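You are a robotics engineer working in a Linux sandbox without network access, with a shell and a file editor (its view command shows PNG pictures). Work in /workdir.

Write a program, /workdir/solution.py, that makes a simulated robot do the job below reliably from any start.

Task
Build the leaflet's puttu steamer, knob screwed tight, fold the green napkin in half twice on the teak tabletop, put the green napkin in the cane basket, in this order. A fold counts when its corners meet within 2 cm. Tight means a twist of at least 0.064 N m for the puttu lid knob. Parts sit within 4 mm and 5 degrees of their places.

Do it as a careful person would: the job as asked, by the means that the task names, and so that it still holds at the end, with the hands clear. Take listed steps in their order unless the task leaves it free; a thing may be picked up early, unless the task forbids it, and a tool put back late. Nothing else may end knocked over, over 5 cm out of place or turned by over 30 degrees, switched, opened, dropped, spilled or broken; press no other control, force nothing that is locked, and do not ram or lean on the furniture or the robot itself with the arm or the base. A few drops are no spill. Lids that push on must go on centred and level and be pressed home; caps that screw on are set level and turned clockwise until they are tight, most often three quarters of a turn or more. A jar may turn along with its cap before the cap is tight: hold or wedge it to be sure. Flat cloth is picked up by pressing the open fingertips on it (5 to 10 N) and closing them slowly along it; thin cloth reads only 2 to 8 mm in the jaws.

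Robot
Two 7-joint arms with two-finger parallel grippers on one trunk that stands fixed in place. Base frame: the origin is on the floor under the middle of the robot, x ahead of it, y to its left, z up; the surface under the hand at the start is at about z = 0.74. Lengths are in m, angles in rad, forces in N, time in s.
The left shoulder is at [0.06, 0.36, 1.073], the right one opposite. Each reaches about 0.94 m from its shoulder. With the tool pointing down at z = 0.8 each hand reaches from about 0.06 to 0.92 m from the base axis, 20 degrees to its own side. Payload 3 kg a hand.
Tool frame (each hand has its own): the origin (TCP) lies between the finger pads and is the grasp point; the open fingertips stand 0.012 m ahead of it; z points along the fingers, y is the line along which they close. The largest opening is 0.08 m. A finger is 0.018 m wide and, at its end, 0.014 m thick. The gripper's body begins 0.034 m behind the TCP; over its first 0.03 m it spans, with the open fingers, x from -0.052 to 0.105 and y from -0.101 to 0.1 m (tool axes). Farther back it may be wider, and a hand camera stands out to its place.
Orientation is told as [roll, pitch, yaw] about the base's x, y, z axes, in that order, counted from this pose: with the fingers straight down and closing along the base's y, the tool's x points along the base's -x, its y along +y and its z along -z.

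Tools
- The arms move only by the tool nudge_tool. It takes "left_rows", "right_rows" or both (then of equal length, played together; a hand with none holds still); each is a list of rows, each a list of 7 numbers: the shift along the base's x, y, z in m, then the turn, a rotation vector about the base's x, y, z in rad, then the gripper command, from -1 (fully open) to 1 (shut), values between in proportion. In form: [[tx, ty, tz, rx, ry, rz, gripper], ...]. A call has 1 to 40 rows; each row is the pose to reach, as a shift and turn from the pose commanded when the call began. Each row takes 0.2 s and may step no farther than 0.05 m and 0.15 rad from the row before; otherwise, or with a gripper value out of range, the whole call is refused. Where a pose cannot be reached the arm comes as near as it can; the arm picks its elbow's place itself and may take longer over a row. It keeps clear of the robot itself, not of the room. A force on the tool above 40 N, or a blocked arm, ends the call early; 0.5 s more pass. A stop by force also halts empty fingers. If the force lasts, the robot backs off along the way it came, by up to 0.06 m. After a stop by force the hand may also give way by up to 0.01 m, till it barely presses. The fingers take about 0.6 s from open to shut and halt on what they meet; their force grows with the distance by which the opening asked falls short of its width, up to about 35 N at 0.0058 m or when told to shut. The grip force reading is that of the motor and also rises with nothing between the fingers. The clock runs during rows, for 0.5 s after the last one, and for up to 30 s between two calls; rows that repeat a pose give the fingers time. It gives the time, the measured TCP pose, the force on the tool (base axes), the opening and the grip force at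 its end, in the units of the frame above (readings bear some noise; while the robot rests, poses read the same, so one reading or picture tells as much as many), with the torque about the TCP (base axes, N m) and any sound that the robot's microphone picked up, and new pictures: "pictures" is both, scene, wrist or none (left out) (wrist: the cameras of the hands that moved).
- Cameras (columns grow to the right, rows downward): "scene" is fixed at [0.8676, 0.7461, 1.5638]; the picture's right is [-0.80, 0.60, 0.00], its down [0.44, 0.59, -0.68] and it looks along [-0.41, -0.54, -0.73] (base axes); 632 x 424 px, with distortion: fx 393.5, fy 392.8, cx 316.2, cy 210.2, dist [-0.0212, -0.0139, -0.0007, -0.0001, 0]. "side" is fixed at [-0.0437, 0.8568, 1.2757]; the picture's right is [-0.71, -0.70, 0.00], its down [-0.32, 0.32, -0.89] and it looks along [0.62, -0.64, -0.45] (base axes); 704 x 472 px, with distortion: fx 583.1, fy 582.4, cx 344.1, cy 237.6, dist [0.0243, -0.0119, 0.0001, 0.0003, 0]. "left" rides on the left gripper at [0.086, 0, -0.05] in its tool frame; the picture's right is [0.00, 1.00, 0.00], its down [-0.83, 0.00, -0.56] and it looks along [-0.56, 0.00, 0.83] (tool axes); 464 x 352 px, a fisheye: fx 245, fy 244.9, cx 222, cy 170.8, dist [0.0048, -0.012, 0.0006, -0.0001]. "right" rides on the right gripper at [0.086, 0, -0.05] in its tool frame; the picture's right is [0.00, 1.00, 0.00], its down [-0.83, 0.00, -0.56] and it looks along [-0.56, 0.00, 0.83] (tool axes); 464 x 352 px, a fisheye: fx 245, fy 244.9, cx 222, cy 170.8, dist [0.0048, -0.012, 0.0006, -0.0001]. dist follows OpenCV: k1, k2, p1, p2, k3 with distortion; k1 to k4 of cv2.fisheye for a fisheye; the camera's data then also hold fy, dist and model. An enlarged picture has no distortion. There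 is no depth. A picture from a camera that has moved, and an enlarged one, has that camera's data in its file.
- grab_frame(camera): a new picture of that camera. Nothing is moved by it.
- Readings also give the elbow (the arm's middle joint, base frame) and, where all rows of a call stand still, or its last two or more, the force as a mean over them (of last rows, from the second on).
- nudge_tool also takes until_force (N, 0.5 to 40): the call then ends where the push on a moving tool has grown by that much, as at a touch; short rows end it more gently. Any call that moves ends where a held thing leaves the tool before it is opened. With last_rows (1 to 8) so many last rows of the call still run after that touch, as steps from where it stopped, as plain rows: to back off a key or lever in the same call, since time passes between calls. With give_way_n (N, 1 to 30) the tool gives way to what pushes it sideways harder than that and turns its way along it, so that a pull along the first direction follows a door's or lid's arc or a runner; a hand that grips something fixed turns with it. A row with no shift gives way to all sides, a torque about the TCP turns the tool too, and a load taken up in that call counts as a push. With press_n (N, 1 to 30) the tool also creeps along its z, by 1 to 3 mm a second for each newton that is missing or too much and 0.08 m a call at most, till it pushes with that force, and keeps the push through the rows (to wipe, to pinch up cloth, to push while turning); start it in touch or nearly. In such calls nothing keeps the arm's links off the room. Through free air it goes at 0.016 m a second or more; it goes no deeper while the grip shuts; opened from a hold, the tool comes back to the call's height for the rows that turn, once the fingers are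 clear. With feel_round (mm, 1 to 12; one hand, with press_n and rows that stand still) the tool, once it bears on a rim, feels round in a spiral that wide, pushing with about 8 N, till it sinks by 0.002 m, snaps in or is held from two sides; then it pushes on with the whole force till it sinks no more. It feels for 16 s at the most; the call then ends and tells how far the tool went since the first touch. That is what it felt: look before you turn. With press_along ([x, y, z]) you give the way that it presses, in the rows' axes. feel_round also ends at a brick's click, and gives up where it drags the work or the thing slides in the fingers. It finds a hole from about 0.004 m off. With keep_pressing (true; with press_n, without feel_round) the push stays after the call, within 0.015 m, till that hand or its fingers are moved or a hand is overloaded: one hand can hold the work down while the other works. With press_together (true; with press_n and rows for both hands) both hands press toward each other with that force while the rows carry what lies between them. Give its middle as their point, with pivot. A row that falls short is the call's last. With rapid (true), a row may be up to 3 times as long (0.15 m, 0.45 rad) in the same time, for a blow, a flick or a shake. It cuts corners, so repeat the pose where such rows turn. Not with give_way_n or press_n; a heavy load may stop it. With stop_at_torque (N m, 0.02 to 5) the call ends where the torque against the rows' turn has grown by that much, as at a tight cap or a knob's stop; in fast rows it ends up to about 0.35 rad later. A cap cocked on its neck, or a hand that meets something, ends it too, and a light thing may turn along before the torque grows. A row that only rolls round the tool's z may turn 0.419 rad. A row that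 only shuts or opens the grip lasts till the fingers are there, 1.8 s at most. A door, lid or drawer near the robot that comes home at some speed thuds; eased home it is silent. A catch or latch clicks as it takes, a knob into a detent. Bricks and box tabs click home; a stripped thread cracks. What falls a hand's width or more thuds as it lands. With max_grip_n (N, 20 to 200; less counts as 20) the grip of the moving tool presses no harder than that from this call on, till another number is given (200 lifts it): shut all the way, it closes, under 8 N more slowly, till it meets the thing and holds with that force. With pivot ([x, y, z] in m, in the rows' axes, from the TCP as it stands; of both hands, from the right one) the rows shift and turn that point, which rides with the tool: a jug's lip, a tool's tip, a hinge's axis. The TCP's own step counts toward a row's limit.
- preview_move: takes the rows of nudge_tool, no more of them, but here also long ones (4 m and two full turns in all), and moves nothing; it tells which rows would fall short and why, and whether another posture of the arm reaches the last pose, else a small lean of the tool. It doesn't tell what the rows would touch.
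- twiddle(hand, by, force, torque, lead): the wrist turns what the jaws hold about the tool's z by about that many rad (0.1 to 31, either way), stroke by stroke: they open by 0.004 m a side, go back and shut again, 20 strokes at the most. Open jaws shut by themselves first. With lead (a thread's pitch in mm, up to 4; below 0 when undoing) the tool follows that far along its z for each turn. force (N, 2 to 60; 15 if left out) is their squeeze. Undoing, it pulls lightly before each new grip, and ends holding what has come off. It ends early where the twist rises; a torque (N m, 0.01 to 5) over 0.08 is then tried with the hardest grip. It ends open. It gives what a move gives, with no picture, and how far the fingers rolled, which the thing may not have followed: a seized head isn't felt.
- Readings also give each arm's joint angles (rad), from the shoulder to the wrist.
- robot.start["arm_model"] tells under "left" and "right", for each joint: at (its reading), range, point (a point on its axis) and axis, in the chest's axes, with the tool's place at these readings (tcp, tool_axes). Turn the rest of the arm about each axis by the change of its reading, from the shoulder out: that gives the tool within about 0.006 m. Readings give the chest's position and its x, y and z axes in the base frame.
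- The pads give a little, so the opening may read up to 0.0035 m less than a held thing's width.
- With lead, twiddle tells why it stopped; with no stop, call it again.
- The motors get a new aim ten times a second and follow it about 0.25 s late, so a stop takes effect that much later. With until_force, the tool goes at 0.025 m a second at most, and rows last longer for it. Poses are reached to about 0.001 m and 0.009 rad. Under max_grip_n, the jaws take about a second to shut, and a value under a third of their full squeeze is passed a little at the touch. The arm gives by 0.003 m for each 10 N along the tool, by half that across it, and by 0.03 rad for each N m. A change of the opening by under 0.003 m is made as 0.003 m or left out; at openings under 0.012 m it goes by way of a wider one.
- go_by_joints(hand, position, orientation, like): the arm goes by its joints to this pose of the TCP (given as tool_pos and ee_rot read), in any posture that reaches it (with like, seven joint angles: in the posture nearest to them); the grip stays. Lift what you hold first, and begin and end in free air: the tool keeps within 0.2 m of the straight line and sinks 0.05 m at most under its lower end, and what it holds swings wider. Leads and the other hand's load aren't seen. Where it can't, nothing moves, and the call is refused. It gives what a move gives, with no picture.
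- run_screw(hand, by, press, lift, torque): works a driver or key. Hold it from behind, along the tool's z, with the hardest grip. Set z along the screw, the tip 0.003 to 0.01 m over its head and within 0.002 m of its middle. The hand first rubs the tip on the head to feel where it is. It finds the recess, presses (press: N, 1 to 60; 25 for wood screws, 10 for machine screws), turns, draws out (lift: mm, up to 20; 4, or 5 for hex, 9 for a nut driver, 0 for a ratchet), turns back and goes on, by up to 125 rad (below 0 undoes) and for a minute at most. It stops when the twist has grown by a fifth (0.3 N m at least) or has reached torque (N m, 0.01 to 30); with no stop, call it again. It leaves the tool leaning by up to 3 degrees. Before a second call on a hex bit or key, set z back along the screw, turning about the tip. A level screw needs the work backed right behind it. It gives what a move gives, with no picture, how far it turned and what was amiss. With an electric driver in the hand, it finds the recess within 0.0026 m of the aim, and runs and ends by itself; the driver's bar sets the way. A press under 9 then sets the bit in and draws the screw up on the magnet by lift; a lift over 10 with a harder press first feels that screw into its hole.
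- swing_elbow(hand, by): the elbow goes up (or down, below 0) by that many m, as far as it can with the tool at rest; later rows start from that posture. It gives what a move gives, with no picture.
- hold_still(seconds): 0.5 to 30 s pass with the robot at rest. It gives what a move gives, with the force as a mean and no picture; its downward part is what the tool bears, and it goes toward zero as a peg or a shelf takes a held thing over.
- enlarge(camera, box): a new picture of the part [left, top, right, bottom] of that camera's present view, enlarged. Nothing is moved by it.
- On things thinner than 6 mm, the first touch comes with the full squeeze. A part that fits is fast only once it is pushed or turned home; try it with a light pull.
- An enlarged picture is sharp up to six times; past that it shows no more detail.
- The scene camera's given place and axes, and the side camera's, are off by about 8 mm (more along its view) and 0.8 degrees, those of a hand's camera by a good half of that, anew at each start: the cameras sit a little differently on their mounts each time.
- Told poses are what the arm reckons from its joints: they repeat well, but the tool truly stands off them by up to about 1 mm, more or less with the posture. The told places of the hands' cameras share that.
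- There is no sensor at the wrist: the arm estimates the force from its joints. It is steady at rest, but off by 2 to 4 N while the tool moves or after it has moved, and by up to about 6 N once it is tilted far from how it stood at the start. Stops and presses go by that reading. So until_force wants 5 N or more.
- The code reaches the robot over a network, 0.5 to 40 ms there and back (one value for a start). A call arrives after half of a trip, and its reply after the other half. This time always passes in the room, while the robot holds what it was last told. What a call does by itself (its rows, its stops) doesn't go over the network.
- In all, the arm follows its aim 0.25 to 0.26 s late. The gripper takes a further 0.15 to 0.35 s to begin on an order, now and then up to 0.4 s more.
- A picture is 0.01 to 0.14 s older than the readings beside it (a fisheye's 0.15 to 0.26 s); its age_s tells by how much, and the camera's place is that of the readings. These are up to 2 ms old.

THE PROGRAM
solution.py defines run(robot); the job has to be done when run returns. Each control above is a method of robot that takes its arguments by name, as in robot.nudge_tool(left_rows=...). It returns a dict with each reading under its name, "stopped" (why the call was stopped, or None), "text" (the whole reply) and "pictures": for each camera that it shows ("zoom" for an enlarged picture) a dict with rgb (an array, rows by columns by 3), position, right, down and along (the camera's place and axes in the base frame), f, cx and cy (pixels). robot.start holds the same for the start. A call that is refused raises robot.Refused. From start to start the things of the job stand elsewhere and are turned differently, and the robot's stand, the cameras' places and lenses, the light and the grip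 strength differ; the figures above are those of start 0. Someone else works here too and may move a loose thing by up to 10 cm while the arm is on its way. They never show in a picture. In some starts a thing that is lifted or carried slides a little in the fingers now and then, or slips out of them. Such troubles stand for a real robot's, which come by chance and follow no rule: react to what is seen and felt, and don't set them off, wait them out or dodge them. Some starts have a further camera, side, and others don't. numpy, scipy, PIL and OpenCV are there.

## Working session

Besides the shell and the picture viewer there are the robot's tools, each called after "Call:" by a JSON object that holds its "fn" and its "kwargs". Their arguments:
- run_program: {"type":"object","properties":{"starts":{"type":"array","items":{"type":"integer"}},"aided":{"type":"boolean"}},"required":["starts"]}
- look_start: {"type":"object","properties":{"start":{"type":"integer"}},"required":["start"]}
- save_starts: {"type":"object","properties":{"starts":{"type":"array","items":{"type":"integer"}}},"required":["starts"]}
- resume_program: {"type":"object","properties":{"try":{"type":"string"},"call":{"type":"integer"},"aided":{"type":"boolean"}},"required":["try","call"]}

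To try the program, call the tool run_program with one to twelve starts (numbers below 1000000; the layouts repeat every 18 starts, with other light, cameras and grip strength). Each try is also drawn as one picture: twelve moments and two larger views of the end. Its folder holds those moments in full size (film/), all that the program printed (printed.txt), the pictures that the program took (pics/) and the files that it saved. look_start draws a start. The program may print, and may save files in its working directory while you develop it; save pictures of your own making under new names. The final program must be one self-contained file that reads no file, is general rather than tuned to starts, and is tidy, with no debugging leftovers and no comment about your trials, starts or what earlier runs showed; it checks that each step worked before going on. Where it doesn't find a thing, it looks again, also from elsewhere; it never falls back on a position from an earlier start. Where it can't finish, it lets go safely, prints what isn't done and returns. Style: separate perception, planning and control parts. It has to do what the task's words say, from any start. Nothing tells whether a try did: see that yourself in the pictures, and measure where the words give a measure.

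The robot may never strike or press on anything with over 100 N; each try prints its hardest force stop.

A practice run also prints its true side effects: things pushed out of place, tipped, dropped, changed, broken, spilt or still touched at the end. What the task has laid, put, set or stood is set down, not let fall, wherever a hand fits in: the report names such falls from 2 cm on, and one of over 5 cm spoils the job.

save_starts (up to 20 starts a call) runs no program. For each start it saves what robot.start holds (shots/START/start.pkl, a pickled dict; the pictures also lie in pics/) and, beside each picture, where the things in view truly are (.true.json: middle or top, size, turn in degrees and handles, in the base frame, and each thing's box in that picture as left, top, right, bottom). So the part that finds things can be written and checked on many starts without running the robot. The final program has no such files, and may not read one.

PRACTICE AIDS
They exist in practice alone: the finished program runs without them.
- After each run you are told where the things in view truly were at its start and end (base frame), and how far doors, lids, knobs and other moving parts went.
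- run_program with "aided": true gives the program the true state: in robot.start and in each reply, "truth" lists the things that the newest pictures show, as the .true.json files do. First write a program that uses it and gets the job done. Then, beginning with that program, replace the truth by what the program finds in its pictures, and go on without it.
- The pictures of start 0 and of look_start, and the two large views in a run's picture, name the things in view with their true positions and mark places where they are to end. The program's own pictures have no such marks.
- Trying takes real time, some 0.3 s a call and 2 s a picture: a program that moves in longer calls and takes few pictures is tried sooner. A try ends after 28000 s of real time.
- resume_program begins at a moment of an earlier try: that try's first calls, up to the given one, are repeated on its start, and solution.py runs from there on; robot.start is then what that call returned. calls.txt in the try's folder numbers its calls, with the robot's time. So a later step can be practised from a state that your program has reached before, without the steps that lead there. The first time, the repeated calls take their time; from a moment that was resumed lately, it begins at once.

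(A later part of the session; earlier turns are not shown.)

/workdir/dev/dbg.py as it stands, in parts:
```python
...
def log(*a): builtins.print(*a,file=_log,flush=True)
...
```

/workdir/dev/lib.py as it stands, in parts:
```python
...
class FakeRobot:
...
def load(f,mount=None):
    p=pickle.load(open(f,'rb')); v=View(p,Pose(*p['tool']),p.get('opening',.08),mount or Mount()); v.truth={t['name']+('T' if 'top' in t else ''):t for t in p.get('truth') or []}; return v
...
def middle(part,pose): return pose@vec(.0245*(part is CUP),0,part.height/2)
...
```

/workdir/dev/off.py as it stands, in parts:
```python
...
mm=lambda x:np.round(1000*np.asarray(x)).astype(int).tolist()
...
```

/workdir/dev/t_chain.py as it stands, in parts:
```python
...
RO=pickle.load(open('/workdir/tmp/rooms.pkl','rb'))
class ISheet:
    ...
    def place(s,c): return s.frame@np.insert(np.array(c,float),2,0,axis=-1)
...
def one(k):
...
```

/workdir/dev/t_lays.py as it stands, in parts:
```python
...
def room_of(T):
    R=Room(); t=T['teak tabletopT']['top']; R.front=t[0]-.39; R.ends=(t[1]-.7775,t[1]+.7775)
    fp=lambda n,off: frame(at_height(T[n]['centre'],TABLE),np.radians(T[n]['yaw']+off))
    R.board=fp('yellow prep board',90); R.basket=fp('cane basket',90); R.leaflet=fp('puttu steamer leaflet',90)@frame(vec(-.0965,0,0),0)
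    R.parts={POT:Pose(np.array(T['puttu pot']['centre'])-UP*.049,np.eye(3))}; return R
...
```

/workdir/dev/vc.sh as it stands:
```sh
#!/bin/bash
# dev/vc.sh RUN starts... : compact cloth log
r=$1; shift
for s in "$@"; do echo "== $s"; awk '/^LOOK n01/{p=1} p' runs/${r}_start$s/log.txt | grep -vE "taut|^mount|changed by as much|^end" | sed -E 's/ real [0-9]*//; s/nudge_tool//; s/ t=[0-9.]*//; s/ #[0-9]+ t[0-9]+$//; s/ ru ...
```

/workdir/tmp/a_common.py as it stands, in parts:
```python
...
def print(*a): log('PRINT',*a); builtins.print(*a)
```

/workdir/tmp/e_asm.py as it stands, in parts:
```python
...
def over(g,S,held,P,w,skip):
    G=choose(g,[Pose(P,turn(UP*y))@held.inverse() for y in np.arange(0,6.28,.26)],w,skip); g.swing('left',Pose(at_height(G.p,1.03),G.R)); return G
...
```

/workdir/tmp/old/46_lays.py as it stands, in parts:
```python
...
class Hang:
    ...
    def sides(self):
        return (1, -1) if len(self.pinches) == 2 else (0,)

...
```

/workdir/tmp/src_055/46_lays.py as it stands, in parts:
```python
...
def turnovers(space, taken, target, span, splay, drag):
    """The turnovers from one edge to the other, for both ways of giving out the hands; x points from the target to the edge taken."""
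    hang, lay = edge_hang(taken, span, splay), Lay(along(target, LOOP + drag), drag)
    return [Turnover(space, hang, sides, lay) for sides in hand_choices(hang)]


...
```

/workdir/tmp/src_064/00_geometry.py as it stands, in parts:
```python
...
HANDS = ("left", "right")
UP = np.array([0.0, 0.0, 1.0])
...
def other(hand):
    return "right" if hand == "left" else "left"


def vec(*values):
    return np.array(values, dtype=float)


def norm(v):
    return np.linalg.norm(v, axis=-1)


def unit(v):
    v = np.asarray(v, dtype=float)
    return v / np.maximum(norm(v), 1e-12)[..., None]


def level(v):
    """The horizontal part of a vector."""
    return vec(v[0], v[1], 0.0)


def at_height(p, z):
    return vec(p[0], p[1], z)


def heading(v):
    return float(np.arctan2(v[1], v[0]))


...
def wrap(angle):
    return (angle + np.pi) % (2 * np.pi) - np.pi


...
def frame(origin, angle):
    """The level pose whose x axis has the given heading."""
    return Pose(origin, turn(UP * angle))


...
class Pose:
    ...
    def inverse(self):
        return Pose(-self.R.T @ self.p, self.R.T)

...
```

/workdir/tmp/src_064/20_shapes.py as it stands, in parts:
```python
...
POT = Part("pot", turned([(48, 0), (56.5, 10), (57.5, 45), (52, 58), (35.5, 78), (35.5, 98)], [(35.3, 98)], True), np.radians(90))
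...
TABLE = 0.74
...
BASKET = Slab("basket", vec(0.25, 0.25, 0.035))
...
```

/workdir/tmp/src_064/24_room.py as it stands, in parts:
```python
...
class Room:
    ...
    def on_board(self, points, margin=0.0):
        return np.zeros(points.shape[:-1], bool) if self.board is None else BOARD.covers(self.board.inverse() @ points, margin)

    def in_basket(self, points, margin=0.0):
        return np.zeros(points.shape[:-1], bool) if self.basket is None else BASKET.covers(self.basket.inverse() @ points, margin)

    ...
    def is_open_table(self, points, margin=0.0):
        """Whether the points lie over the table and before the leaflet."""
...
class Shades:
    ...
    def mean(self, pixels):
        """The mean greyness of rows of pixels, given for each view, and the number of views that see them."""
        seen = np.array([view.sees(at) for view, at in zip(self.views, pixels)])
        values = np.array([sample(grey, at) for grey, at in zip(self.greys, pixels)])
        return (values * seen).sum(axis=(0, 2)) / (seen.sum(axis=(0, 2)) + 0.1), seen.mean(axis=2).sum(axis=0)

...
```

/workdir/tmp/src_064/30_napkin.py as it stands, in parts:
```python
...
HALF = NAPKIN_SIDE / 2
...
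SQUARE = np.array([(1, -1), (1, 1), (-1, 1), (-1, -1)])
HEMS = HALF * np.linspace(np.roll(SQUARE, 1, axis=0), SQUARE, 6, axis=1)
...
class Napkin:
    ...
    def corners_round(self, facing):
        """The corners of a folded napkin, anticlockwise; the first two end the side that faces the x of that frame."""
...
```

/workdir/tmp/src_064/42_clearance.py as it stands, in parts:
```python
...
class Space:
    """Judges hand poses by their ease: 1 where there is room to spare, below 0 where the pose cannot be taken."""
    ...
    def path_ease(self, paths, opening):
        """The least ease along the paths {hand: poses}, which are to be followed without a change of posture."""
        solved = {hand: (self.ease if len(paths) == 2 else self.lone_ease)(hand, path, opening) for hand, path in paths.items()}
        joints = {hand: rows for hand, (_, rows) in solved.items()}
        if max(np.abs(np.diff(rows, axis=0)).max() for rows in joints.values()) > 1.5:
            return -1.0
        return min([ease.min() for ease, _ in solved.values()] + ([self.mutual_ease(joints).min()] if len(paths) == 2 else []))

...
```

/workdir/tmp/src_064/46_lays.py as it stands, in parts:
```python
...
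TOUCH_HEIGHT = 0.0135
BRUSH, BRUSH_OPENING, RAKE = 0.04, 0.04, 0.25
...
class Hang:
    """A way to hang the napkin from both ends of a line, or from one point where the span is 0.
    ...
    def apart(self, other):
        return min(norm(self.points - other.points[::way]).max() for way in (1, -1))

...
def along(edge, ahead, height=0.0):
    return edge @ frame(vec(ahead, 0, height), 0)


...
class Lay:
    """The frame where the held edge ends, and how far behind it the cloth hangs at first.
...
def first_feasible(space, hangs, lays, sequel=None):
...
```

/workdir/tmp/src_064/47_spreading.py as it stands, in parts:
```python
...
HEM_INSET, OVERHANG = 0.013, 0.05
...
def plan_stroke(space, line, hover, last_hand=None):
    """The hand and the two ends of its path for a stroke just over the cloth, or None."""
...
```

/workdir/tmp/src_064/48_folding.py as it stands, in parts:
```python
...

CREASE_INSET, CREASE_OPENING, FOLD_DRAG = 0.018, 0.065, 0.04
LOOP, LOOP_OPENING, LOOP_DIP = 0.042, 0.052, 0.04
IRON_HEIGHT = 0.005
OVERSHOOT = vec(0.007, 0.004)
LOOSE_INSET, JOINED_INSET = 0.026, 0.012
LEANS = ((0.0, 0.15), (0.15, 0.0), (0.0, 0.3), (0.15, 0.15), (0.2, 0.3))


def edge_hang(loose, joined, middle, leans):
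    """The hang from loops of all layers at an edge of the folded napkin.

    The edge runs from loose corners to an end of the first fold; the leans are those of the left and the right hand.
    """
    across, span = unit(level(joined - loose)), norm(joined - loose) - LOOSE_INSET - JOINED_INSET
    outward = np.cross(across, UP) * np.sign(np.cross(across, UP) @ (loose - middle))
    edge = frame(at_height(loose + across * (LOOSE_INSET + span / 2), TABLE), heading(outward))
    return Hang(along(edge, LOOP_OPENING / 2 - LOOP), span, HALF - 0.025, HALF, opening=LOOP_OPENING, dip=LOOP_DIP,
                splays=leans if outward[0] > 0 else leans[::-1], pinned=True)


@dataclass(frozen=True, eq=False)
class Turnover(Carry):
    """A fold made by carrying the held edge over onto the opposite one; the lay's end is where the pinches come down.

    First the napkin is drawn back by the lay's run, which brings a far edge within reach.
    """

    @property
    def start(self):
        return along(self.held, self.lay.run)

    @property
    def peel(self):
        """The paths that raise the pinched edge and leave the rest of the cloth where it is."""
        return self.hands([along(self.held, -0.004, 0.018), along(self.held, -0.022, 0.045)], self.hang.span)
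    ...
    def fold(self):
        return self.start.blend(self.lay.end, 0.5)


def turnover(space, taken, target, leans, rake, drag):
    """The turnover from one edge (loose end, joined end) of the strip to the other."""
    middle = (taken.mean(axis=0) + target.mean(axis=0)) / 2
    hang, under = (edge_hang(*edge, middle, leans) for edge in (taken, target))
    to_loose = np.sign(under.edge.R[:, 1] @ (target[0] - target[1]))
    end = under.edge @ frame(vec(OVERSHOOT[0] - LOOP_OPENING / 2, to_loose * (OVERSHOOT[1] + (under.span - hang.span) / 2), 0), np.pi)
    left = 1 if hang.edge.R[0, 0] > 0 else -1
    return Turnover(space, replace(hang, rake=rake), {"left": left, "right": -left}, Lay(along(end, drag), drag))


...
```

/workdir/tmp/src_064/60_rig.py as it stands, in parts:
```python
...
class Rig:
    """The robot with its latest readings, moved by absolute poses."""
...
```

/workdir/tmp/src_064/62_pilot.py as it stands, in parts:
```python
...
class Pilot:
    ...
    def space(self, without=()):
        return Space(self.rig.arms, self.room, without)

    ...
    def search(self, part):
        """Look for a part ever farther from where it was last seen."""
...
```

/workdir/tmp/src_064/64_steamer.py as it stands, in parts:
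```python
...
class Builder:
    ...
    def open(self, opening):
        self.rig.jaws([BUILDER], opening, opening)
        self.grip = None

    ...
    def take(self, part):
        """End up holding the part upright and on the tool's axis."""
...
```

```bash
cd /workdir && dev/vc.sh 064 138 199 203 204 206 207 208 211 213 214 | awk '/^==/{n=0;print;next} / f1 /{n=1} n==0' | sed -E 's/ \| w[^|]*//; s/ \| brush/ b/; s/ f0 / /; s/\[[0-9]+,[0-9]+\] ([0-9]:)/\1/' | cut -c1-175; python - <<'E'
exec(open('/workdir/dev/t_chain.py').read().split("def one(k)")[0])
for k in sorted(RO):
    R=room_of(RO[k]); print(k,'X0 %.3f'%R.front,'basket',np.round(R.basket.p[:2]-[R.front,0],3),round(np.degrees(wrap(4*heading(R.basket.R[:,0]))/4)),'board',np.round(R.board.p[:2]-[R.front,0],3),round(np.degrees(wrap(4*heading(R.board.R[:,0]))/4)),'lane %.3f..%.3f'%(R.basket.p[1]+.125,R.board.p[1]-.13),'wall %.2f'%R.ends[0])
E
```

```text
== 138

n01 0.23 0 [241,185]  | thru 0.151 -165>165 [178,48]
n02 0.63 0 [372,270]  | hemF 0.201 175>172 [114,27] rake -0.25| brush 0.060
n03 0.76 0 [361,288]  | hemF 0.253 90>165 [163,68] rake -0.25| brush 0.058
n04 0.97 1 0:s5/d6/z11 1:s5/d4/z0 2:s5/d7/z3 3:s5/d5/z4 hems [2,1,3,3] | fold 0.319 -101>-98 [240,-54]
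== 199

n01 0.17 0 [221,161]  | thruP 0.157 -12>-8 [431,114]| #276 OOR is stretched
n02 0.51 0 [310,276]  | thru 0.245 -139>180 [68,156]
n03 0.63 0 [346,306]  | hemF 0.202 122>180 [68,236] rake -0.25| brush 0.059
n04 0.88 1 0:s5/d5/z7 1:s5/d1/z0 2:s56/d106/z0 3:s39/d80/z3 hems [27,4,3,15] | STROKE llll
n05 0.89 1 0:s5/d6/z7 1:s3/d0/z0 2:s48/d91/z0 3:s4/d7/z12 hems [4,4,6,39] | hemPF 0.252 -5>0 [372,196] rake -0.25| brush 0.059
n06 0.95 1 0:s6/d3/z0 1:s5/d1/z0 2:s5/d0/z0 3:s9/d6/z0 hems [3,5,4,3] | fold 0.320 94>82 [230,255]
== 203

n01 0.19 0 [219,157]  | thruF 0.162 164>150 [150,364] rake -0.25| brush 0.060
n02 0.76 1 0:s79/d186/z0 1:s38/d35/z0 2:s3/d1/z0 3:s30/d66/z6 hems [3,44,29,1] | STROKE --lllllll
n03 0.77 1 0:s80/d171/z14 1:s72/d81/z0 2:s4/d2/z0 3:s31/d63/z15 hems [4,73,34,2] | hem 0.191 -141>135 [132,379]
n04 0.72 0 [345,326]  | hemPF 0.266 42>0 [372,201] rake -0.25| brush 0.011 open 0.024
n05 0.93 1 0:s4/d5/z5 1:s3/d7/z11 2:s16/d17/z3 3:s6/d5/z0 hems [3,10,3,2] | STROKE -
n06 0.93 1 0:s4/d5/z5 1:s3/d7/z11 2:s16/d17/z3 3:s7/d6/z0 hems [2,11,2,3] | hemPF 0.250 0>0 [358,221] rake -0.25| #464 OOR is stretched b 0.032 open 0.024
n07 0.79 1 0:s22/d36/z33 1:s72/d84/z0 2:s6/d7/z5 3:s19/d34/z30 hems [33,35,2,4] | STROKE lllllll-
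n08 0.92 1 0:s12/d10/z0 1:s7/d7/z0 2:s7/d8/z5 3:s4/d4/z7 hems [4,11,3,2] | STROKE -
n09 0.92 1 0:s11/d9/z0 1:s6/d6/z0 2:s7/d8/z5 3:s4/d4/z7 hems [3,11,3,2] | fold 0.314 95>98 [210,260]
== 204

n01 0.23 0 [247,169]  | thru 0.164 -167>180 [143,36] | #356 40Nr| !Handling the napkin: a hand did not get to its place (40Nr
n02 0.24 0 [246,179]  | thruP 0.150 -4>7 [431,58]
n03 0.47 0 [411,230]  | hem 0.163 132>180 [143,36]
n04 0.61 0 [347,310]  | hemF 0.218 -156>172 [129,78] rake -0.25| brush 0.032 open 0.024
n05 0.91 1 0:s5/d10/z14 1:s13/d9/z0 2:s14/d12/z0 3:s6/d13/z11 hems [12,6,4,3] | STROKE rl
n06 0.91 1 0:s8/d13/z14 1:s5/d4/z0 2:s5/d1/z0 3:s13/d21/z11 hems [2,5,14,3] | fold 0.315 85>82 [260,95]
== 206

n01 0.21 0 [260,158]  | thruP 0.193 -24>0 [402,152]
n02 0.73 0 [335,324]  | hemPF 0.204 -12>-8 [386,170] rake -0.25| brush 0.059
n03 0.93 1 0:s8/d12/z7 1:s25/d46/z0 2:s2/d1/z4 3:s12/d18/z11 hems [4,5,2,2] | STROKE ll
n04 0.94 1 0:s8/d13/z7 1:s24/d45/z0 2:s3/d1/z4 3:s6/d10/z12 hems [3,5,2,2] | hemPF 0.254 -5>0 [402,152] rake -0.25 | #490 40Nl| brush 0.060
n05 0.96 1 0:s8/d7/z0 1:s19/d33/z19 2:s5/d1/z0 3:s8/d6/z0 hems [3,5,2,2] | STROKE l
n06 0.96 1 0:s8/d8/z0 1:s4/d10/z16 2:s4/d0/z0 3:s8/d5/z0 hems [2,6,3,2] | fold 0.320 90>82 [230,271]
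== 207

n01 0.22 0 [216,194]  | thruP 0.215 20>0 [372,74]
n02 0.48 0 [437,243]  | thru 0.266 148>180 [83,94]
n03 0.93 1 0:s10/d10/z3 1:s12/d10/z0 2:s3/d2/z0 3:s5/d7/z5 hems [2,1,1,13] | STROKE llll
n04 0.94 1 0:s6/d4/z2 1:s14/d19/z0 2:s4/d2/z0 3:s6/d8/z5 hems [5,2,2,14] | fold 0.318 -89>-83 [230,55]
== 208

n01 0.18 0 [208,168]  | thruP 0.161 8>-8 [431,122]
n02 0.40 0 [326,249]  | hem 0.174 118>150 [195,228]
n03 0.69 0 [354,321]  | hemPF 0.236 68>0 [373,224] rake -0.25| brush 0.052 open 0.024
n04 0.94 1 0:s6/d4/z0 1:s4/d1/z0 2:s9/d13/z15 3:s9/d15/z16 hems [12,3,3,2] | STROKE -
n05 0.94 1 0:s5/d4/z0 1:s4/d1/z0 2:s10/d14/z15 3:s9/d16/z16 hems [13,4,3,1] | fold 0.320 -91>-98 [225,125]
== 211

n01 0.19 0 [237,165]  | thruP 0.180 5>-15 [397,36]
n02 0.34 0 [371,214]  | hemPF 0.219 -50>-15 [397,56] rake -0.25| brush 0.059
n03 0.46 0 [335,302]  | hemP 0.188 -22>-15 [397,16]
n04 0.45 0 [339,289]  | hemPF 0.239 68>-8 [386,57] rake -0.25| brush 0.059
n05 0.74 0 [356,305]  | hemF 0.253 74>165 [103,142] rake -0.25| brush 0.060
n06 0.94 1 0:s16/d22/z5 1:s7/d12/z15 2:s5/d2/z0 3:s13/d15/z0 hems [2,9,3,2] | STROKE ll
n07 0.94 1 0:s9/d14/z5 1:s7/d12/z15 2:s5/d2/z0 3:s9/d8/z0 hems [2,9,3,2] | fold 0.317 -107>-105 [229,42]
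== 213

n01 0.24 0 [259,170]  | thru 0.219 -164>142 [192,326]
n02 0.60 0 [354,278]  | hemF 0.255 102>135 [222,342] rake -0.25| brush 0.059
n03 0.93 1 0:s7/d8/z4 1:s5/d4/z0 2:s3/d1/z0 3:s5/d7/z12 hems [1,4,7,1] | hemP 0.246 -45>0 [432,204]
n04 0.93 1 0:s5/d7/z4 1:s8/d7/z0 2:s9/d9/z0 3:s4/d6/z13 hems [2,12,5,5] | STROKE l
n05 0.93 1 0:s5/d7/z3 1:s8/d7/z0 2:s8/d4/z0 3:s5/d6/z13 hems [1,11,4,5] | fold 0.318 91>82 [305,263]
== 214

n01 0.20 0 [260,151]  | thruP 0.212 2>0 [373,62]
n02 0.46 0 [330,291]  | hemPF 0.204 -51>7 [386,104] rake -0.25| brush 0.059
n03 0.76 0 [357,296]  | hemF 0.254 87>180 [83,102] rake -0.25| brush 0.058
n04 0.95 1 0:s4/d2/z0 1:s16/d20/z8 2:s2/d4/z7 3:s5/d6/z4 hems [2,2,5,3] | STROKE l
n05 0.95 1 0:s4/d2/z0 1:s8/d10/z9 2:s1/d5/z7 3:s6/d5/z4 hems [2,2,7,2] | fold 0.317 -93>-98 [240,-57] | #408 40Nl | #412 40Nl
0 X0 0.295 basket [ 0.19  -0.309] -7 board [0.202 0.361] 2 lane -0.184..0.231 wall -0.77
1 X0 0.345 basket [ 0.166 -0.165] 13 board [0.198 0.537] -1 lane -0.040..0.407 wall -0.57
2 X0 0.345 basket [ 0.206 -0.253] -11 board [0.199 0.392] -3 lane -0.128..0.262 wall -0.72
3 X0 0.295 basket [ 0.235 -0.283] 6 board [0.186 0.401] 0 lane -0.158..0.271 wall -0.72
4 X0 0.245 basket [ 0.172 -0.27 ] 13 board [0.191 0.437] 1 lane -0.145..0.307 wall -0.67
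5 X0 0.395 basket [ 0.256 -0.132] -17 board [0.185 0.518] 1 lane -0.007..0.388 wall -0.62
6 X0 0.295 basket [ 0.187 -0.298] 4 board [0.189 0.35 ] -4 lane -0.173..0.220 wall -0.77
7 X0 0.345 basket [ 0.177 -0.086] 10 board [0.191 0.563] 2 lane 0.039..0.433 wall -0.57
8 X0 0.345 basket [ 0.174 -0.169] 4 board [0.19  0.496] -1 lane -0.044..0.366 wall -0.62
9 X0 0.345 basket [ 0.187 -0.24 ] 2 board [0.201 0.455] 4 lane -0.115..0.325 wall -0.67
10 X0 0.295 basket [ 0.149 -0.135] -8 board [0.2   0.568] 1 lane -0.010..0.438 wall -0.57
11 X0 0.345 basket [ 0.208 -0.131] 1 board [0.193 0.482] -2 lane -0.006..0.352 wall -0.62
12 X0 0.245 basket [ 0.186 -0.327] 0 board [0.2   0.402] 0 lane -0.202..0.272 wall -0.72
13 X0 0.295 basket [ 0.174 -0.217] -13 board [0.201 0.441] 2 lane -0.092..0.311 wall -0.67
14 X0 0.345 basket [ 0.246 -0.153] 1 board [0.192 0.563] -2 lane -0.028..0.433 wall -0.57
15 X0 0.245 basket [ 0.196 -0.157] 32 board [0.201 0.507] 10 lane -0.032..0.377 wall -0.62
16 X0 0.295 basket [ 0.207 -0.266] 3 board [0.194 0.456] 2 lane -0.141..0.326 wall -0.67
17 X0 0.245 basket [ 0.17  -0.217] 1 board [0.2   0.502] 0 lane -0.092..0.372 wall -0.62
```

```bash
cd /workdir && cat > tmp/f1b.py <<'E'
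import sys,glob,pickle,re,numpy as np
def C(d,n): return np.array(pickle.load(open('%s/%s.vw'%(d,n),'rb'))['truth']['green napkin']['own_corners'])
u=lambda a:np.array([np.cos(np.radians(a)),np.sin(np.radians(a)),0])
f=lambda v:'(%3.0f,%3.0f,%2.0f)'%tuple(1000*v)
for d in sorted(sum([glob.glob('/workdir/runs/%s_start*'%r) for r in sys.argv[1:]],[])):
    L=[l for l in open(d+'/log.txt') if l.startswith(('LOOK',' PLAN',' IRON',' STROKE'))]; seq=[]
    for l in L:
        if l.startswith('LOOK'): seq.append([l.split()[1],l,''])
        elif seq: seq[-1][2]=l
    last=None
    for i,(n,look,act) in enumerate(seq[:-1]):
        m=re.search(r'(-?\d+) ?-?> ?(-?\d+)',act)
        if not m: continue
        a,b=map(float,m.groups())
        if re.search(r'PLAN fold1? ',act):
            try: c=C(d,n); e=C(d,seq[i+1][0])
            except Exception as x: continue
            under=np.argsort(-(c-c.mean(0))@u(a))[:2]; over=[k for k in range(4) if k not in under]
            out=-u(b); under=sorted(under,key=lambda k:e[k,0]); over=sorted(over,key=lambda k:e[k,0]); ln=e[under[1]]+e[over[1]]-e[under[0]]-e[over[0]]; ln[2]=0; ln/=np.linalg.norm(ln)
            s={int(k):(int(s_),int(z)) for k,s_,z in re.findall(r'(\d):s-?\d+/d(\d+)/z(-?\d+)',look)}
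            print(d[-12:].replace('_start',':'),'%-5s like %2.0f'%(last[0],u(a)@u(last[1])) if last else '',' | '.join('U%d%s O%d%s %s'%(under[j],s.get(under[j]),over[j],s.get(over[j]),f(np.array([out,ln*(2*j-1),[0,0,1]])@(e[over[j]]-e[under[j]]))) for j in (0,1)).replace(', ',','))
        last=(act.split()[1],b)
E
python tmp/f1b.py 045 046 053 056 064
```

```text
056:180 hem   like -0 U1(4,0) O0(9,0) (  2, 1,0) | U2(2,9) O3(5,0) (  5, 0,1)
056:181 hemPF like  0 U2(3,0) O3(4,0) (  6,-13,0) | U1(2,2) O0(5,6) (-17,10,7)
056:183 hemP  like -0 U2(3,1) O1(3,0) (  5,-5,0) | U3(7,5) O0(10,0) (  6, 3,4)
056:184 hemPF like -0 U0(5,4) O3(8,5) (  1, 1,8) | U1(5,10) O2(4,4) ( 18,10,13)
056:186 hemF  like -0 U2(5,4) O3(13,19) ( -3,-6,22) | U1(4,0) O0(13,11) ( 25,-10,7)
056:189 hemPF like -1 U3(6,6) O0(8,6) (  5, 5,1) | U2(4,12) O1(12,0) (  1,-15,0)
056:193 hem   like -0 U0(7,10) O1(39,11) (-17,-21,12) | U3(24,23) O2(7,13) ( 20,25,18)
056:194 hem   like -0 U2(3,0) O1(9,0) (  5,-5,5) | U3(3,3) O0(2,0) (  3,-0,1)
064:138 hemF  like -0 U0(6,11) O3(5,4) (  4,-4,3) | U1(4,0) O2(7,3) (  0, 0,3)
064:138 hemPF like  0 U2(5,8) O1(7,1) (  6,-10,6) | U3(8,8) O0(12,11) (  7, 5,1)
064:198 hemPF like  0 U0(5,0) O3(9,0) (  4,-2,-1) | U1(8,8) O2(5,5) (  3, 2,1)
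064:198 hemPF like -0 U3(6,0) O2(16,8) ( 12,17,9) | U0(11,11) O1(11,11) ( 25,-13,10)
064:199 hemPF like -0 U1(1,0) O2(0,0) (  1, 9,1) | U0(3,0) O3(6,0) (  6,-3,0)
064:203 hemPF like -0 U2(8,5) O1(6,0) ( 10,-5,3) | U3(4,7) O0(9,0) (  2, 7,-1)
064:203 hemPF like -1 U2(10,11) O1(5,0) (  6, 3,3) | U3(3,0) O0(7,15) (  5, 1,4)
064:204 hemF  like  0 U0(13,14) O3(21,11) (  1,-16,24) | U1(4,0) O2(1,0) (  2, 1,1)
064:206 hemPF like  0 U1(10,16) O2(0,0) ( 23,18,0) | U0(8,0) O3(5,0) (  6, 3,-2)
064:207 thru  like -0 U0(4,2) O1(19,0) (  9,-5,11) | U3(8,5) O2(2,0) (  3, 2,1)
064:208 hemPF like -0 U0(4,0) O1(1,0) (  5, 1,1) | U3(16,16) O2(14,15) ( 18,14,11)
064:211 hemF  like  0 U1(12,15) O0(14,5) ( 16, 2,8) | U2(2,0) O3(8,0) (  8, 6,6)
064:213 hemP  like -0 U0(7,3) O3(6,13) (  5,-3,15) | U1(7,0) O2(4,0) (  6, 3,0)
064:214 hemF  like  0 U3(5,4) O2(5,7) ( 23,-7,6) | U0(2,0) O1(10,9) ( -4,-3,10)
```

```bash
cd /workdir && cat > tmp/f1c.py <<'E'
import sys,glob,pickle,re,numpy as np
def T(d,n): return pickle.load(open('%s/%s.vw'%(d,n),'rb'))['truth']
def C(d,n): return np.array(T(d,n)['green napkin']['own_corners'])
u=lambda a:np.array([np.cos(np.radians(a)),np.sin(np.radians(a)),0])
for d in sorted(sum([glob.glob('/workdir/runs/%s_start*'%r) for r in sys.argv[1:]],[])):
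    L=[l for l in open(d+'/log.txt') if l.startswith(('LOOK',' PLAN',' IRON',' STROKE'))]; seq=[]
    TR=[l for l in open(d+'/trace.txt') if l.startswith('#')]
    for l in L:
        if l.startswith('LOOK'): seq.append([l.split()[1],l,''])
        elif seq: seq[-1][2]=l
    for i,(n,look,act) in enumerate(seq[:-1]):
        if not re.search(r'PLAN fold1? ',act): continue
        a,b=map(float,re.search(r'(-?\d+) ?-?> ?(-?\d+)',act).groups())
        c=C(d,n); e=C(d,seq[i+1][0]); c0,c1=(int(re.search(r'#(\d+)',x).group(1)) for x in (look,seq[i+1][1]))
        P=lambda l:np.array([eval(p) for p in re.findall(r' [lr] p (\[.*?\])',l)])
        low=P([l for l in TR[c0:c1] if 'follow<lower' in l][-1]); pl=[l for l in TR[c0:c1] if 'bear_down<pinch' in l][-1]; pk=P(pl)
        under=np.argsort(-(c-c.mean(0))@u(a))[:2]; over=[k for k in range(4) if k not in under]
        n1=np.cross(low[0]-low[1],[0,0,1]); n1/=-np.linalg.norm(n1)*np.sign(n1@u(b)); n0=np.cross(pk[0]-pk[1],[0,0,1]); n0/=np.linalg.norm(n0)*np.sign(n0@u(a)); s=[]
        for h in np.argsort(low[:,0]):
            U,O=(min(x,key=lambda k:np.linalg.norm(e[k]-low[h])) for x in (under,over))
            s.append('%s pick U%3.0f O%3.0f laid U%3.0f O%3.0f t-b %3.0f r%.2f'%('lr'[h],1000*(c[U]-pk[h])@n0,-1000*(c[O]-pk[h])@n0,1000*(e[U]-low[h])@n1,1000*(e[O]-low[h])@n1,1000*(e[O]-e[U])@n1,np.linalg.norm(pk[h,:2]-[.06,.36-.72*h])))
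        print(d[-12:].replace('_start',':'),' | '.join(s))
E
python tmp/f1c.py 056 064
```

```text
056:180 l pick U180 O168 laid U143 O145 t-b   2 r0.49 | r pick U175 O177 laid U144 O149 t-b   5 r0.73
056:181 r pick U176 O176 laid U141 O147 t-b   6 r0.65 | l pick U175 O170 laid U159 O142 t-b -17 r0.71
056:183 r pick U175 O174 laid U142 O147 t-b   5 r0.59 | l pick U172 O170 laid U138 O143 t-b   6 r0.79
056:184 l pick U176 O172 laid U157 O158 t-b   1 r0.38 | r pick U172 O176 laid U127 O145 t-b  18 r0.71
056:186 l pick U175 O168 laid U142 O140 t-b  -3 r0.49 | r pick U173 O175 laid U129 O153 t-b  25 r0.78
056:189 r pick U176 O174 laid U139 O144 t-b   5 r0.63 | l pick U176 O166 laid U141 O142 t-b   1 r0.58
056:193 l pick U174 O150 laid U140 O123 t-b -17 r0.40 | r pick U161 O172 laid U123 O143 t-b  20 r0.78
056:194 r pick U176 O177 laid U144 O149 t-b   5 r0.61 | l pick U176 O178 laid U142 O145 t-b   3 r0.64
064:138 l pick U172 O173 laid U142 O146 t-b   3 r0.44 | r pick U179 O171 laid U144 O144 t-b   0 r0.73
064:138 l pick U176 O175 laid U140 O145 t-b   6 r0.42 | r pick U163 O171 laid U141 O148 t-b   7 r0.73
064:198 r pick U177 O171 laid U141 O144 t-b   4 r0.51 | l pick U168 O166 laid U142 O145 t-b   3 r0.74
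064:198 r pick U177 O163 laid U131 O143 t-b  12 r0.49 | l pick U163 O164 laid U115 O140 t-b  25 r0.74
064:199 r pick U176 O178 laid U143 O145 t-b   1 r0.63 | l pick U175 O171 laid U142 O148 t-b   6 r0.68
064:203 r pick U167 O166 laid U138 O148 t-b  10 r0.69 | l pick U174 O163 laid U141 O143 t-b   2 r0.77
064:203 r pick U177 O177 laid U143 O148 t-b   6 r0.69 | l pick U176 O174 laid U142 O147 t-b   5 r0.54
064:204 r pick U166 O165 laid U133 O134 t-b   1 r0.55 | l pick U172 O177 laid U143 O145 t-b   2 r0.72
064:206 r pick U168 O180 laid U126 O148 t-b  23 r0.64 | l pick U168 O173 laid U140 O146 t-b   6 r0.73
064:207 r pick U173 O165 laid U134 O143 t-b   9 r0.57 | l pick U171 O176 laid U144 O147 t-b   3 r0.71
064:208 r pick U175 O175 laid U143 O148 t-b   5 r0.66 | l pick U172 O175 laid U128 O146 t-b  18 r0.66
064:211 l pick U170 O169 laid U131 O147 t-b  16 r0.37 | r pick U177 O166 laid U125 O132 t-b   8 r0.74
064:213 r pick U175 O175 laid U141 O146 t-b   5 r0.64 | l pick U166 O171 laid U141 O147 t-b   6 r0.64
064:214 l pick U170 O175 laid U139 O162 t-b  23 r0.39 | r pick U179 O169 laid U142 O139 t-b  -3 r0.76
```

```bash
cd /workdir && cat > tmp/lc.py <<'E'
exec(open('/workdir/dev/off.py').read())
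import re
for d in sorted(glob.glob('/workdir/runs/064_start*')+glob.glob('/workdir/runs/056_start*')):
    L=[l for l in open(d+'/log.txt') if l.startswith(('LOOK',' PLAN',' IRON',' STROKE'))]; seq=[]
    for l in L:
        if l.startswith('LOOK'): seq.append([l.split()[1],l,''])
        elif seq: seq[-1][2]=l
    for (n,look,act),(nx,l2,_) in zip(seq,seq[1:]):
        m=re.search(r'PLAN (hem\w*) span \S+ \S+>(-?\d+) \[(-?\d+), (-?\d+)\]',act)
        if m and 'sheet' in l2 and float(l2.split()[2])>.9:
            T=pickle.load(open('%s/%s.vw'%(d,nx),'rb'))['truth']; c=np.array(T['green napkin']['own_corners']); X0=T['teak tabletopT']['top'][0]-.39
            E=frame(vec(X0+int(m[3])/1000,int(m[4])/1000,TABLE),np.radians(int(m[2]))); q=E.inverse()@c
            print(m[1],mm(q.mean(0)[:2]),round(np.degrees(np.angle(np.exp(4j*(np.arctan2(*(q-q.mean(0))[:,1::-1].T)-np.pi/4)).sum())/4)),end='; ')
E
python tmp/lc.py; sed -n '/^class Room/,/^def /p' src/24_room.py; sed -n '/^def room_of/,/^src=open/p' dev/t_lays.py; sed -n 1,22p dev/t_chain.py
```

```text
hemPF [-145, 7] 6; hemPF [-145, 2] 0; hemP [-153, 3] 0; hemP [-156, 9] -1; hemPF [-148, 0] 0; hemF [-145, 3] 1; hemF [-149, 4] 1; hem [-147, 0] 0; hemF [-134, -6] 3; hem [-136, 8] -2; hemP [-158, -9] 0; hemPF [-128, 18] -4; hem [-160, -16] 1; hemPF [-155, -8] 0; hemF [-132, -3] 4; hemPF [-125, 6] -1; hemF [-156, 4] 0; hemP [-152, -1] 0; hemPF [-146, -9] 5; hemPF [-129, 3] 0; hemPF [-153, -3] 4; hemPF [-133, -9] 4; hemPF [-157, -12] 4; hemPF [-125, -14] 0; hemPF [-149, 1] 3; hemF [-138, 2] 3; hemPF [-153, 7] 2; hemPF [-145, -8] 0; hemPF [-133, -10] -1; hemF [-129, 11] -3; hemF [-133, 3] 1; hemP [-152, -3] 1; hemF [-124, 9] -3; class Room:
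    """The table's front edge (x), its ends (y), and where the things on it are. Walls rise at its back and its right end."""
    front: float = 0.24
    ends: tuple = (-0.56, 1.0)
    board: Pose = None
    basket: Pose = None
    leaflet: Pose = None
    napkin: np.ndarray = field(default_factory=lambda: np.empty((0, 3)))
    parts: dict = field(default_factory=dict)

    def on_board(self, points, margin=0.0):
        return np.zeros(points.shape[:-1], bool) if self.board is None else BOARD.covers(self.board.inverse() @ points, margin)

    def in_basket(self, points, margin=0.0):
        return np.zeros(points.shape[:-1], bool) if self.basket is None else BASKET.covers(self.basket.inverse() @ points, margin)

    def floor(self, points):
        """The height of what a thing would stand on."""
        return TABLE + BOARD.size[2] * self.on_board(points) + BASKET_FLOOR * self.in_basket(points)

    def near_board_edge(self, point, distance):
        return bool(self.on_board(point, distance) and not self.on_board(point, -distance))

    def rise(self, point):
        return point[2] - self.floor(point)

    def to_walls(self, points):
        """The distance to the nearest of the walls and the shelf."""
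        x, y, z = np.moveaxis(points, -1, 0)
        return np.min([self.front + TABLE_DEPTH - x, y - self.ends[0], np.maximum(self.front + SHELF_SETBACK - x, SHELF_UNDERSIDE - z)], axis=0)

    def leaflet_points(self):
        x, y = (grid.ravel() for grid in np.meshgrid(np.linspace(0, 1, 45), np.linspace(-0.5, 0.5, 36)))
        return self.leaflet @ np.c_[LEAFLET_DEPTH * x, LEAFLET_WIDTH * y, LEAFLET_HEIGHT * (1 - np.abs(2 * x - 1))]

    def obstacles(self, without=()):
        """Points on everything that stands up from the table."""
        clouds = [pose @ part.surface for part, pose in self.parts.items() if part not in without] + [np.empty((0, 3))]
        if self.basket is not None:
            clouds.append(self.basket @ subdivided(BASKET.corners, 0.006)[0])
        if self.leaflet is not None:
            clouds.append(self.leaflet_points())
        return np.concatenate(clouds)

    def is_open_table(self, points, margin=0.0):
        """Whether the points lie over the table and before the leaflet."""
        inside = (points[..., 0] > self.front + margin) & (points[..., 1] > self.ends[0] + margin) & (points[..., 1] < self.ends[1] - margin)
        if self.leaflet is None:
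            return inside
        local = self.leaflet.inverse() @ points
        return inside & ((local[..., 0] < -margin) | (np.abs(local[..., 1]) > LEAFLET_WIDTH / 2 + margin))


def colour_cast(view):
def room_of(T):
    R=Room(); t=T['teak tabletopT']['top']; R.front=t[0]-.39; R.ends=(t[1]-.7775,t[1]+.7775)
    fp=lambda n,off: frame(at_height(T[n]['centre'],TABLE),np.radians(T[n]['yaw']+off))
    R.board=fp('yellow prep board',90); R.basket=fp('cane basket',90); R.leaflet=fp('puttu steamer leaflet',90)@frame(vec(-.0965,0,0),0)
    R.parts={POT:Pose(np.array(T['puttu pot']['centre'])-UP*.049,np.eye(3))}; return R
def nap(v,R):
    c=np.array(v.truth['green napkin']['corners']+v.truth['green napkin']['own_corners'])
    return Napkin(Plan(v,c.min(0)-.09,c.max(0)+.09,TABLE+.002),R.front)
src=open('/workdir/dev/dbg.py').read(); exec(src[src.index('def draw_nap'):src.index('def restore')])
# ideal planning chain per layout
exec(open('/workdir/dev/t_lays.py').read().split("if __name__")[0])
def rooms():
    out={}
    for f in sorted(glob.glob('/workdir/runs/04[2-9]_start*/')+glob.glob('/workdir/runs/03[9]_start*/')):
        k=int(f.split('start')[1][:-1])%18
        for g in sorted(glob.glob(f+'*.vw'))[::-1]:
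            if k in out: break
            T=pickle.load(open(g,'rb'))['truth']
            if all(n in T for n in('teak tabletopT','yellow prep board','cane basket','puttu steamer leaflet','puttu pot')): out[k]=T
    return out
if not os.path.exists('/workdir/tmp/rooms.pkl'): pickle.dump(rooms(),open('/workdir/tmp/rooms.pkl','wb'))
RO=pickle.load(open('/workdir/tmp/rooms.pkl','rb'))
class ISheet:
    def __init__(s,f,faults=(0,0,0,0)): s.frame=f; s.faults=np.array(faults,bool)
    def place(s,c): return s.frame@np.insert(np.array(c,float),2,0,axis=-1)
    def shortfall(s,c): return np.zeros(len(c))+.003
class INap:
    def __init__(s,end,l,w):
        t=np.linspace(0,1,40,endpoint=False)[:,None]; c=np.array([(.02,-w/2,0),(.02,w/2,0),(.02-l,w/2,0),(.02-l,-w/2,0)])
        s.outline=end@np.concatenate([c[i]+t*(c[(i+1)%4]-c[i]) for i in range(4)])
    corners_round=Napkin.corners_round
```

```bash
cd /workdir && python - <<'E'
s=open('src/48_folding.py').read()
a=s.index('CREASE_INSET, CREASE_OPENING'); b=s.index('@dataclass(frozen=True, eq=False)\nclass Turnover')
s=s[:a]+'''LOOP, LOOP_OPENING, LOOP_DIP = 0.042, 0.052, 0.04
IRON_HEIGHT = 0.005
LEANS = ((0.0, 0.15), (0.15, 0.0), (0.0, 0.3), (0.15, 0.15), (0.2, 0.3))


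@dataclass(frozen=True)
class Fold:
    """How a fold is made.

    The edge is pinched by the insets from its ends, the end with the loose corners first, and put down beyond the opposite
    edge by the overshoot (ahead, toward that end), for the cloth creeps back. The leans are those that the left and the
    right tool may take. The edge is carried about along the base's axis of that number.
    """
    insets: tuple
    overshoot: tuple
    leans: tuple
    axis: int


FIRST_FOLD = Fold((OVERHANG, OVERHANG), (0.007, 0.0), ((0.0, 0.0),), 1)
SECOND_FOLD = Fold((0.026, 0.012), (0.005, 0.002), LEANS, 0)


def edge_hang(ends, middle, insets):
    """The hang from loops of all layers at an edge of the napkin."""
    width = norm(ends[1] - ends[0])
    across, span = unit(level(ends[1] - ends[0])), width - sum(insets)
    outward = np.cross(across, UP) * np.sign(np.cross(across, UP) @ (ends[0] - middle))
    edge = frame(at_height(ends[0] + across * (insets[0] + span / 2), TABLE), heading(outward))
    return Hang(along(edge, LOOP_OPENING / 2 - LOOP), span, HALF - 0.025, width, opening=LOOP_OPENING, dip=LOOP_DIP, pinned=True)


'''+s[b:]
a=s.index('def turnover(space')
s=s[:a]+'''def turnovers(space, fold, edges, drags):
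    """The ways to carry one of two opposite edges, each given by its ends, over onto the other."""
    hangs, options = [edge_hang(edge, edges.mean(axis=(0, 1)), fold.insets) for edge in edges], []
    for (hang, under), target in zip((hangs, hangs[::-1]), edges[::-1]):
        aside = np.sign(under.edge.R[:, 1] @ (target[0] - target[1])) * (fold.overshoot[1] + (under.span - hang.span) / 2)
        end = under.edge @ frame(vec(fold.overshoot[0] - LOOP_OPENING / 2, aside, 0), np.pi)
        for left, leans, rake, drag in itertools.product((1, -1), fold.leans, (0.0, RAKE), drags):
            if abs(hang.edge.R[fold.axis, 0]) > 0.8 and left * hang.edge.R[1, 1] > -0.3:
                options.append(Turnover(space, replace(hang, splays=leans[::left], rake=rake), {"left": left, "right": -left}, Lay(along(end, drag), drag)))
    return options


def turnover_merits(space, options):
    """For each turnover, how well it can be made: easy for the arms, with upright tools and no dragging."""
    room, eases = space.room, np.full(len(options), -1.0)
    lying = np.reshape([option.fold @ option.hang.footprint for option in options], (len(options), 81, 3))
    free = ~(room.on_board(lying, 0.005) | room.in_basket(lying, 0.005) | ~room.is_open_table(lying)).any(axis=1)
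    for left in (1, -1):
        chosen = np.flatnonzero(free * [option.sides["left"] == left for option in options])
        eases[chosen] = 1.0
        for stage, rate in (("hang", pick_eases), ("landing", hold_eases), ("brush_end", brush_eases), ("drawn_back", hold_eases)):
            if len(chosen):
                eases[chosen] = np.minimum(eases[chosen], rate(space, [getattr(options[i], stage) for i in chosen], {"left": left, "right": -left}))
                chosen = chosen[eases[chosen] > 0]
    costs = np.array([2 * sum(option.hang.splays) + option.hang.rake + 7 * option.lay.run for option in options])
    return np.where(eases > 0, 3 * eases.clip(None, 0.7) - costs, -np.inf)


def best_of_groups(space, groups):
    """For each group of turnovers, the best of their merits."""
    merits = np.split(turnover_merits(space, list(itertools.chain(*groups))), np.cumsum([len(group) for group in groups]))
    return np.array([part.max(initial=-np.inf) for part in merits[:-1]])


def first_fold_merits(space, options, drags):
    """As turnover_merits, with the second fold, dragged by so much at the most, counted in."""
    merits, strips = turnover_merits(space, options), {}
    for i in np.flatnonzero(np.isfinite(merits)):
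        strips.setdefault(options[i].fold.p.round(4).tobytes(), []).append(i)
    ends = np.array([[(-HALF, way * HALF, 0), (0, way * HALF, 0)] for way in (1, -1)])
    groups = [turnovers(space, replace(SECOND_FOLD, leans=LEANS[:3]), options[same[0]].fold @ ends, drags) for same in strips.values()]
    for same, merit in zip(strips.values(), best_of_groups(space, groups)):
        merits[same] += merit
    return merits


def sheet_turnovers(space, corners, drags):
    return [option for hems in ([[0, 1], [3, 2]], [[1, 2], [0, 3]]) for option in turnovers(space, FIRST_FOLD, corners[hems], drags)]


def best_turnover(space, options, merits):
    """The turnover of most merit whose whole way is free, or None."""
    for i in np.argsort(-merits)[:np.isfinite(merits).sum()]:
        hoist, descent = options[i].hoist, options[i].descent(options[i].hang.span)
        if space.path_ease({hand: hoist[hand] + descent[hand] for hand in HANDS}, 0.0) > 0:
            return options[i]
    return None


class FoldingSites:
    """Rates the places where the napkin may lie flat by how well it can be folded there."""

    def __init__(self, space):
        room = space.room
        self.places = np.array(list(itertools.product(room.front + np.arange(0.19, 0.3, 0.025), room.basket.p[1] + np.arange(0.29, 0.54, 0.02),
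                                                      (-0.26, -0.13, 0.0, 0.13, 0.26))))
        square = np.insert(HALF * SQUARE, 2, 0, axis=1)
        groups = [sheet_turnovers(space, frame(vec(x, y, TABLE), angle) @ square, (0.0,)) for x, y, angle in self.places]
        merits = np.split(first_fold_merits(space, list(itertools.chain(*groups)), (0.0, 0.06)), np.cumsum([len(group) for group in groups]))
        self.merits = np.array([part.max(initial=-2.0) for part in merits[:-1]])

    def rate(self, middles):
        """From 0 to 1 for each frame of the napkin's middle, allowing for the scatter of a lay."""
        off = np.array([(*middle.p[:2], wrap(4 * heading(middle.R[:, 0])) / 4) for middle in middles])[:, None] - self.places
        weights = np.exp(-0.5 * ((off / (0.016, 0.014, 0.08)) ** 2).sum(axis=2))
        return weights @ (self.merits + 2) / 6 / weights.sum(axis=1).clip(3.5)


def plan_first_fold(space, sheet, tolerance, least_merit):
    """The turnover of a hem that leaves the napkin on the teak where the second fold can be made.

    The hem that stays underneath has to be flat, for it cannot be put right afterwards.
    """
    options = sheet_turnovers(space, sheet.place(HALF * SQUARE), np.arange(0, 0.13, 0.02))
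    hems = sheet.place(HEMS[:, [0, -1]].mean(axis=1))
    over = np.array([np.argmax(hems @ option.hang.edge.R[:, 0]) for option in options], int)
    gaps = sheet.gaps.max(axis=1)
    flat = (gaps[over - 2] < tolerance) & (gaps[over] < tolerance + 0.006) & (gaps.max() < tolerance + 0.012)
    options = list(itertools.compress(options, flat))
    merits = first_fold_merits(space, options, (0.0, 0.06, 0.12))
    return best_turnover(space, options, np.where(merits > least_merit, merits - 100 * gaps[over[flat] - 2], -np.inf))


def plan_second_fold(space, napkin, first_fold, shunned):
    """The turnover of a napkin whose first fold faces the x of that frame; it brings the loose corners exactly together."""
    options = turnovers(space, SECOND_FOLD, napkin.corners_round(first_fold)[[[3, 0], [2, 1]]], np.arange(0, 0.17, 0.02))
    liking = [0.2 * option.hang.edge.R[0, 0] - 0.7 * sum(option.hang.apart(hang) < 0.06 for hang in shunned) for option in options]
    return best_turnover(space, options, turnover_merits(space, options) + liking)


def plan_ironing(space, napkin, folds):
    """The strokes that flatten the loose corners on top of the folded napkin."""
    corners = napkin.corners_round(folds[-1])[2:]
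    loose = corners if len(folds) == 1 else [min(corners, key=lambda corner: corner @ folds[0].R[:, 0])]
    strokes = []
    for corner in loose:
        outward = unit(folds[-1].R @ (np.sign((corner - napkin.middle) @ folds[-1].R) * (1, 1, 0)))
        options = (plan_stroke(space, corner + np.outer((-0.08, beyond), outward), IRON_HEIGHT) for beyond in (0.015, 0.0, -0.012))
        strokes += itertools.islice(filter(None, options), 1)
    return strokes


class Stowing(Lay):
    """A lay that lets the lower edge down outside the basket and draws it in over the rim, so that its layers trail flat."""

    def edges(self, length):
        stops = [(-0.02, length + 0.05), (-0.015, length + 0.012), (0.04, length - 0.005), (0.085, length - 0.04), (0.115, 0.085), (self.run - 0.02, 0.05)]
        return [along(self.end, x - self.run, z - TOUCH_HEIGHT) for x, z in [*stops, (self.run, 0.032), (self.run, TOUCH_HEIGHT + 0.004)]]


def plan_stowing(space, napkin, folds):
    """The carry that takes the napkin by loops at its second fold, away from the loose corners, and lays it squarely in the basket."""
    room, lays = space.room, []
    for quarter, skew, side in itertools.product(range(4), (-0.16, -0.08, 0, 0.08, 0.16), (-0.008, 0, 0.008)):
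        end = room.basket @ frame(np.zeros(3), quarter * np.pi / 2 + skew) @ frame(vec(0.05, side, 0), 0)
        lays.append(Stowing(end, 0.05 + BASKET.size[0] / 2, -5 * abs(skew) - 20 * abs(side)))
    ends = np.array(sorted(napkin.corners_round(folds[1])[:2], key=lambda corner: corner @ folds[0].R[:, 0]))
    hang = edge_hang(ends, napkin.middle, SECOND_FOLD.insets)
    return first_feasible(space, [replace(hang, splays=leans[::1 if hang.edge.R[0, 0] > 0 else -1]) for leans in LEANS], lambda _: lays)


'''
open('src/48_folding.py','w').write(s)
E
grep -n "^BASKET\|^BOARD" src/*.py
cat > dev/t_chain3.py <<'E'
exec(open('/workdir/dev/t_chain.py').read().split("def one(k)")[0])
def space_of(k):
    R=room_of(RO[k]); arms=Rig(FakeRobot(0)).arms
    R.parts={POT:Pose(at_height(R.board.p+vec(.0,.25,0),TABLE),np.eye(3))}; return Space(arms,R)
def one(k):
    S=space_of(k); R=S.room; t=time.time(); F=FoldingSites(S); M=F.merits.reshape(5,-1,5); ys=F.places.reshape(5,-1,5,3)[0,:,0,1]
    on=(ys+.18-(R.board.p[1]-.13))
    out='%2d X0 %.3f %.0fs y0 %.2f onboard0 %.2f  '%(k,R.front,time.time()-t,ys[0],on[0])
    ch=lambda m:'.' if m<=-2 else '-' if m<0 else str(int(m))
    return out+' '.join(''.join(ch(m) for m in M[i,:,2]) for i in range(5))+' | '+' '.join(''.join(ch(m) for m in M[1,:,j]) for j in (0,4))
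if __name__=='__main__':
    import multiprocessing as mp
    for r in mp.Pool(2).imap(one,[int(a) for a in sys.argv[1:]] or sorted(RO)): print(r,flush=True)
E
python dev/t_chain3.py
```

```text
src/20_shapes.py:140:BOARD = Slab("board", vec(0.34, 0.26, 0.01))
src/20_shapes.py:141:BASKET = Slab("basket", vec(0.25, 0.25, 0.035))
src/20_shapes.py:142:BASKET_FLOOR = 0.005
 0 X0 0.295 4s y0 -0.02 onboard0 -0.07  .......33322. .......3222.. ............. ............. ............. | ............. .............
 1 X0 0.345 3s y0 0.12 onboard0 -0.10  ..01......... ............. ............. ............. ............. | ............. .............
 2 X0 0.345 2s y0 0.04 onboard0 -0.05  ......21..... ............. ............. ............. ............. | ............. .............
 3 X0 0.295 3s y0 0.01 onboard0 -0.08  ........322.. ............. ............. ............. ............. | ............. ..........3..
 4 X0 0.245 4s y0 0.02 onboard0 -0.11  ..02.....32.. ...2......... ............. ............. ............. | ............. ...........1.
 5 X0 0.395 1s y0 0.16 onboard0 -0.05  ............. ............. ............. ............. ............. | ............. .............
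 6 X0 0.295 3s y0 -0.01 onboard0 -0.05  ......3333... ............. ............. ............. ............. | ............. ........1....
 7 X0 0.345 2s y0 0.20 onboard0 -0.05  ............. ............. ............. ............. ............. | ............. .............
 8 X0 0.345 2s y0 0.12 onboard0 -0.07  ............. ............. ............. ............. ............. | ............. .............
 9 X0 0.345 3s y0 0.05 onboard0 -0.10  ............. ............. ............. ............. ............. | ............. .............
10 X0 0.295 2s y0 0.15 onboard0 -0.10  ............. ............. ............. ............. ............. | ............. .............
11 X0 0.345 1s y0 0.16 onboard0 -0.01  ............. ............. ............. ............. ............. | ............. .............
12 X0 0.245 6s y0 -0.04 onboard0 -0.13  ...112....333 ...123....222 ...123....... ...122....... ............. | ........0.... .............
13 X0 0.295 2s y0 0.07 onboard0 -0.06  ............. ............. ............. ............. ............. | ............. .............
14 X0 0.345 2s y0 0.14 onboard0 -0.12  ............. ............. ............. ............. ............. | ............. .............
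15 X0 0.245 2s y0 0.13 onboard0 -0.06  ............. ............. ............. ............. ............. | ............. .............
16 X0 0.295 3s y0 0.02 onboard0 -0.12  ............. ....2........ ............. ............. ............. | ............. .............
17 X0 0.245 4s y0 0.07 onboard0 -0.12  ....2........ ....2........ ....2........ ....2........ ............. | ............. .............
```

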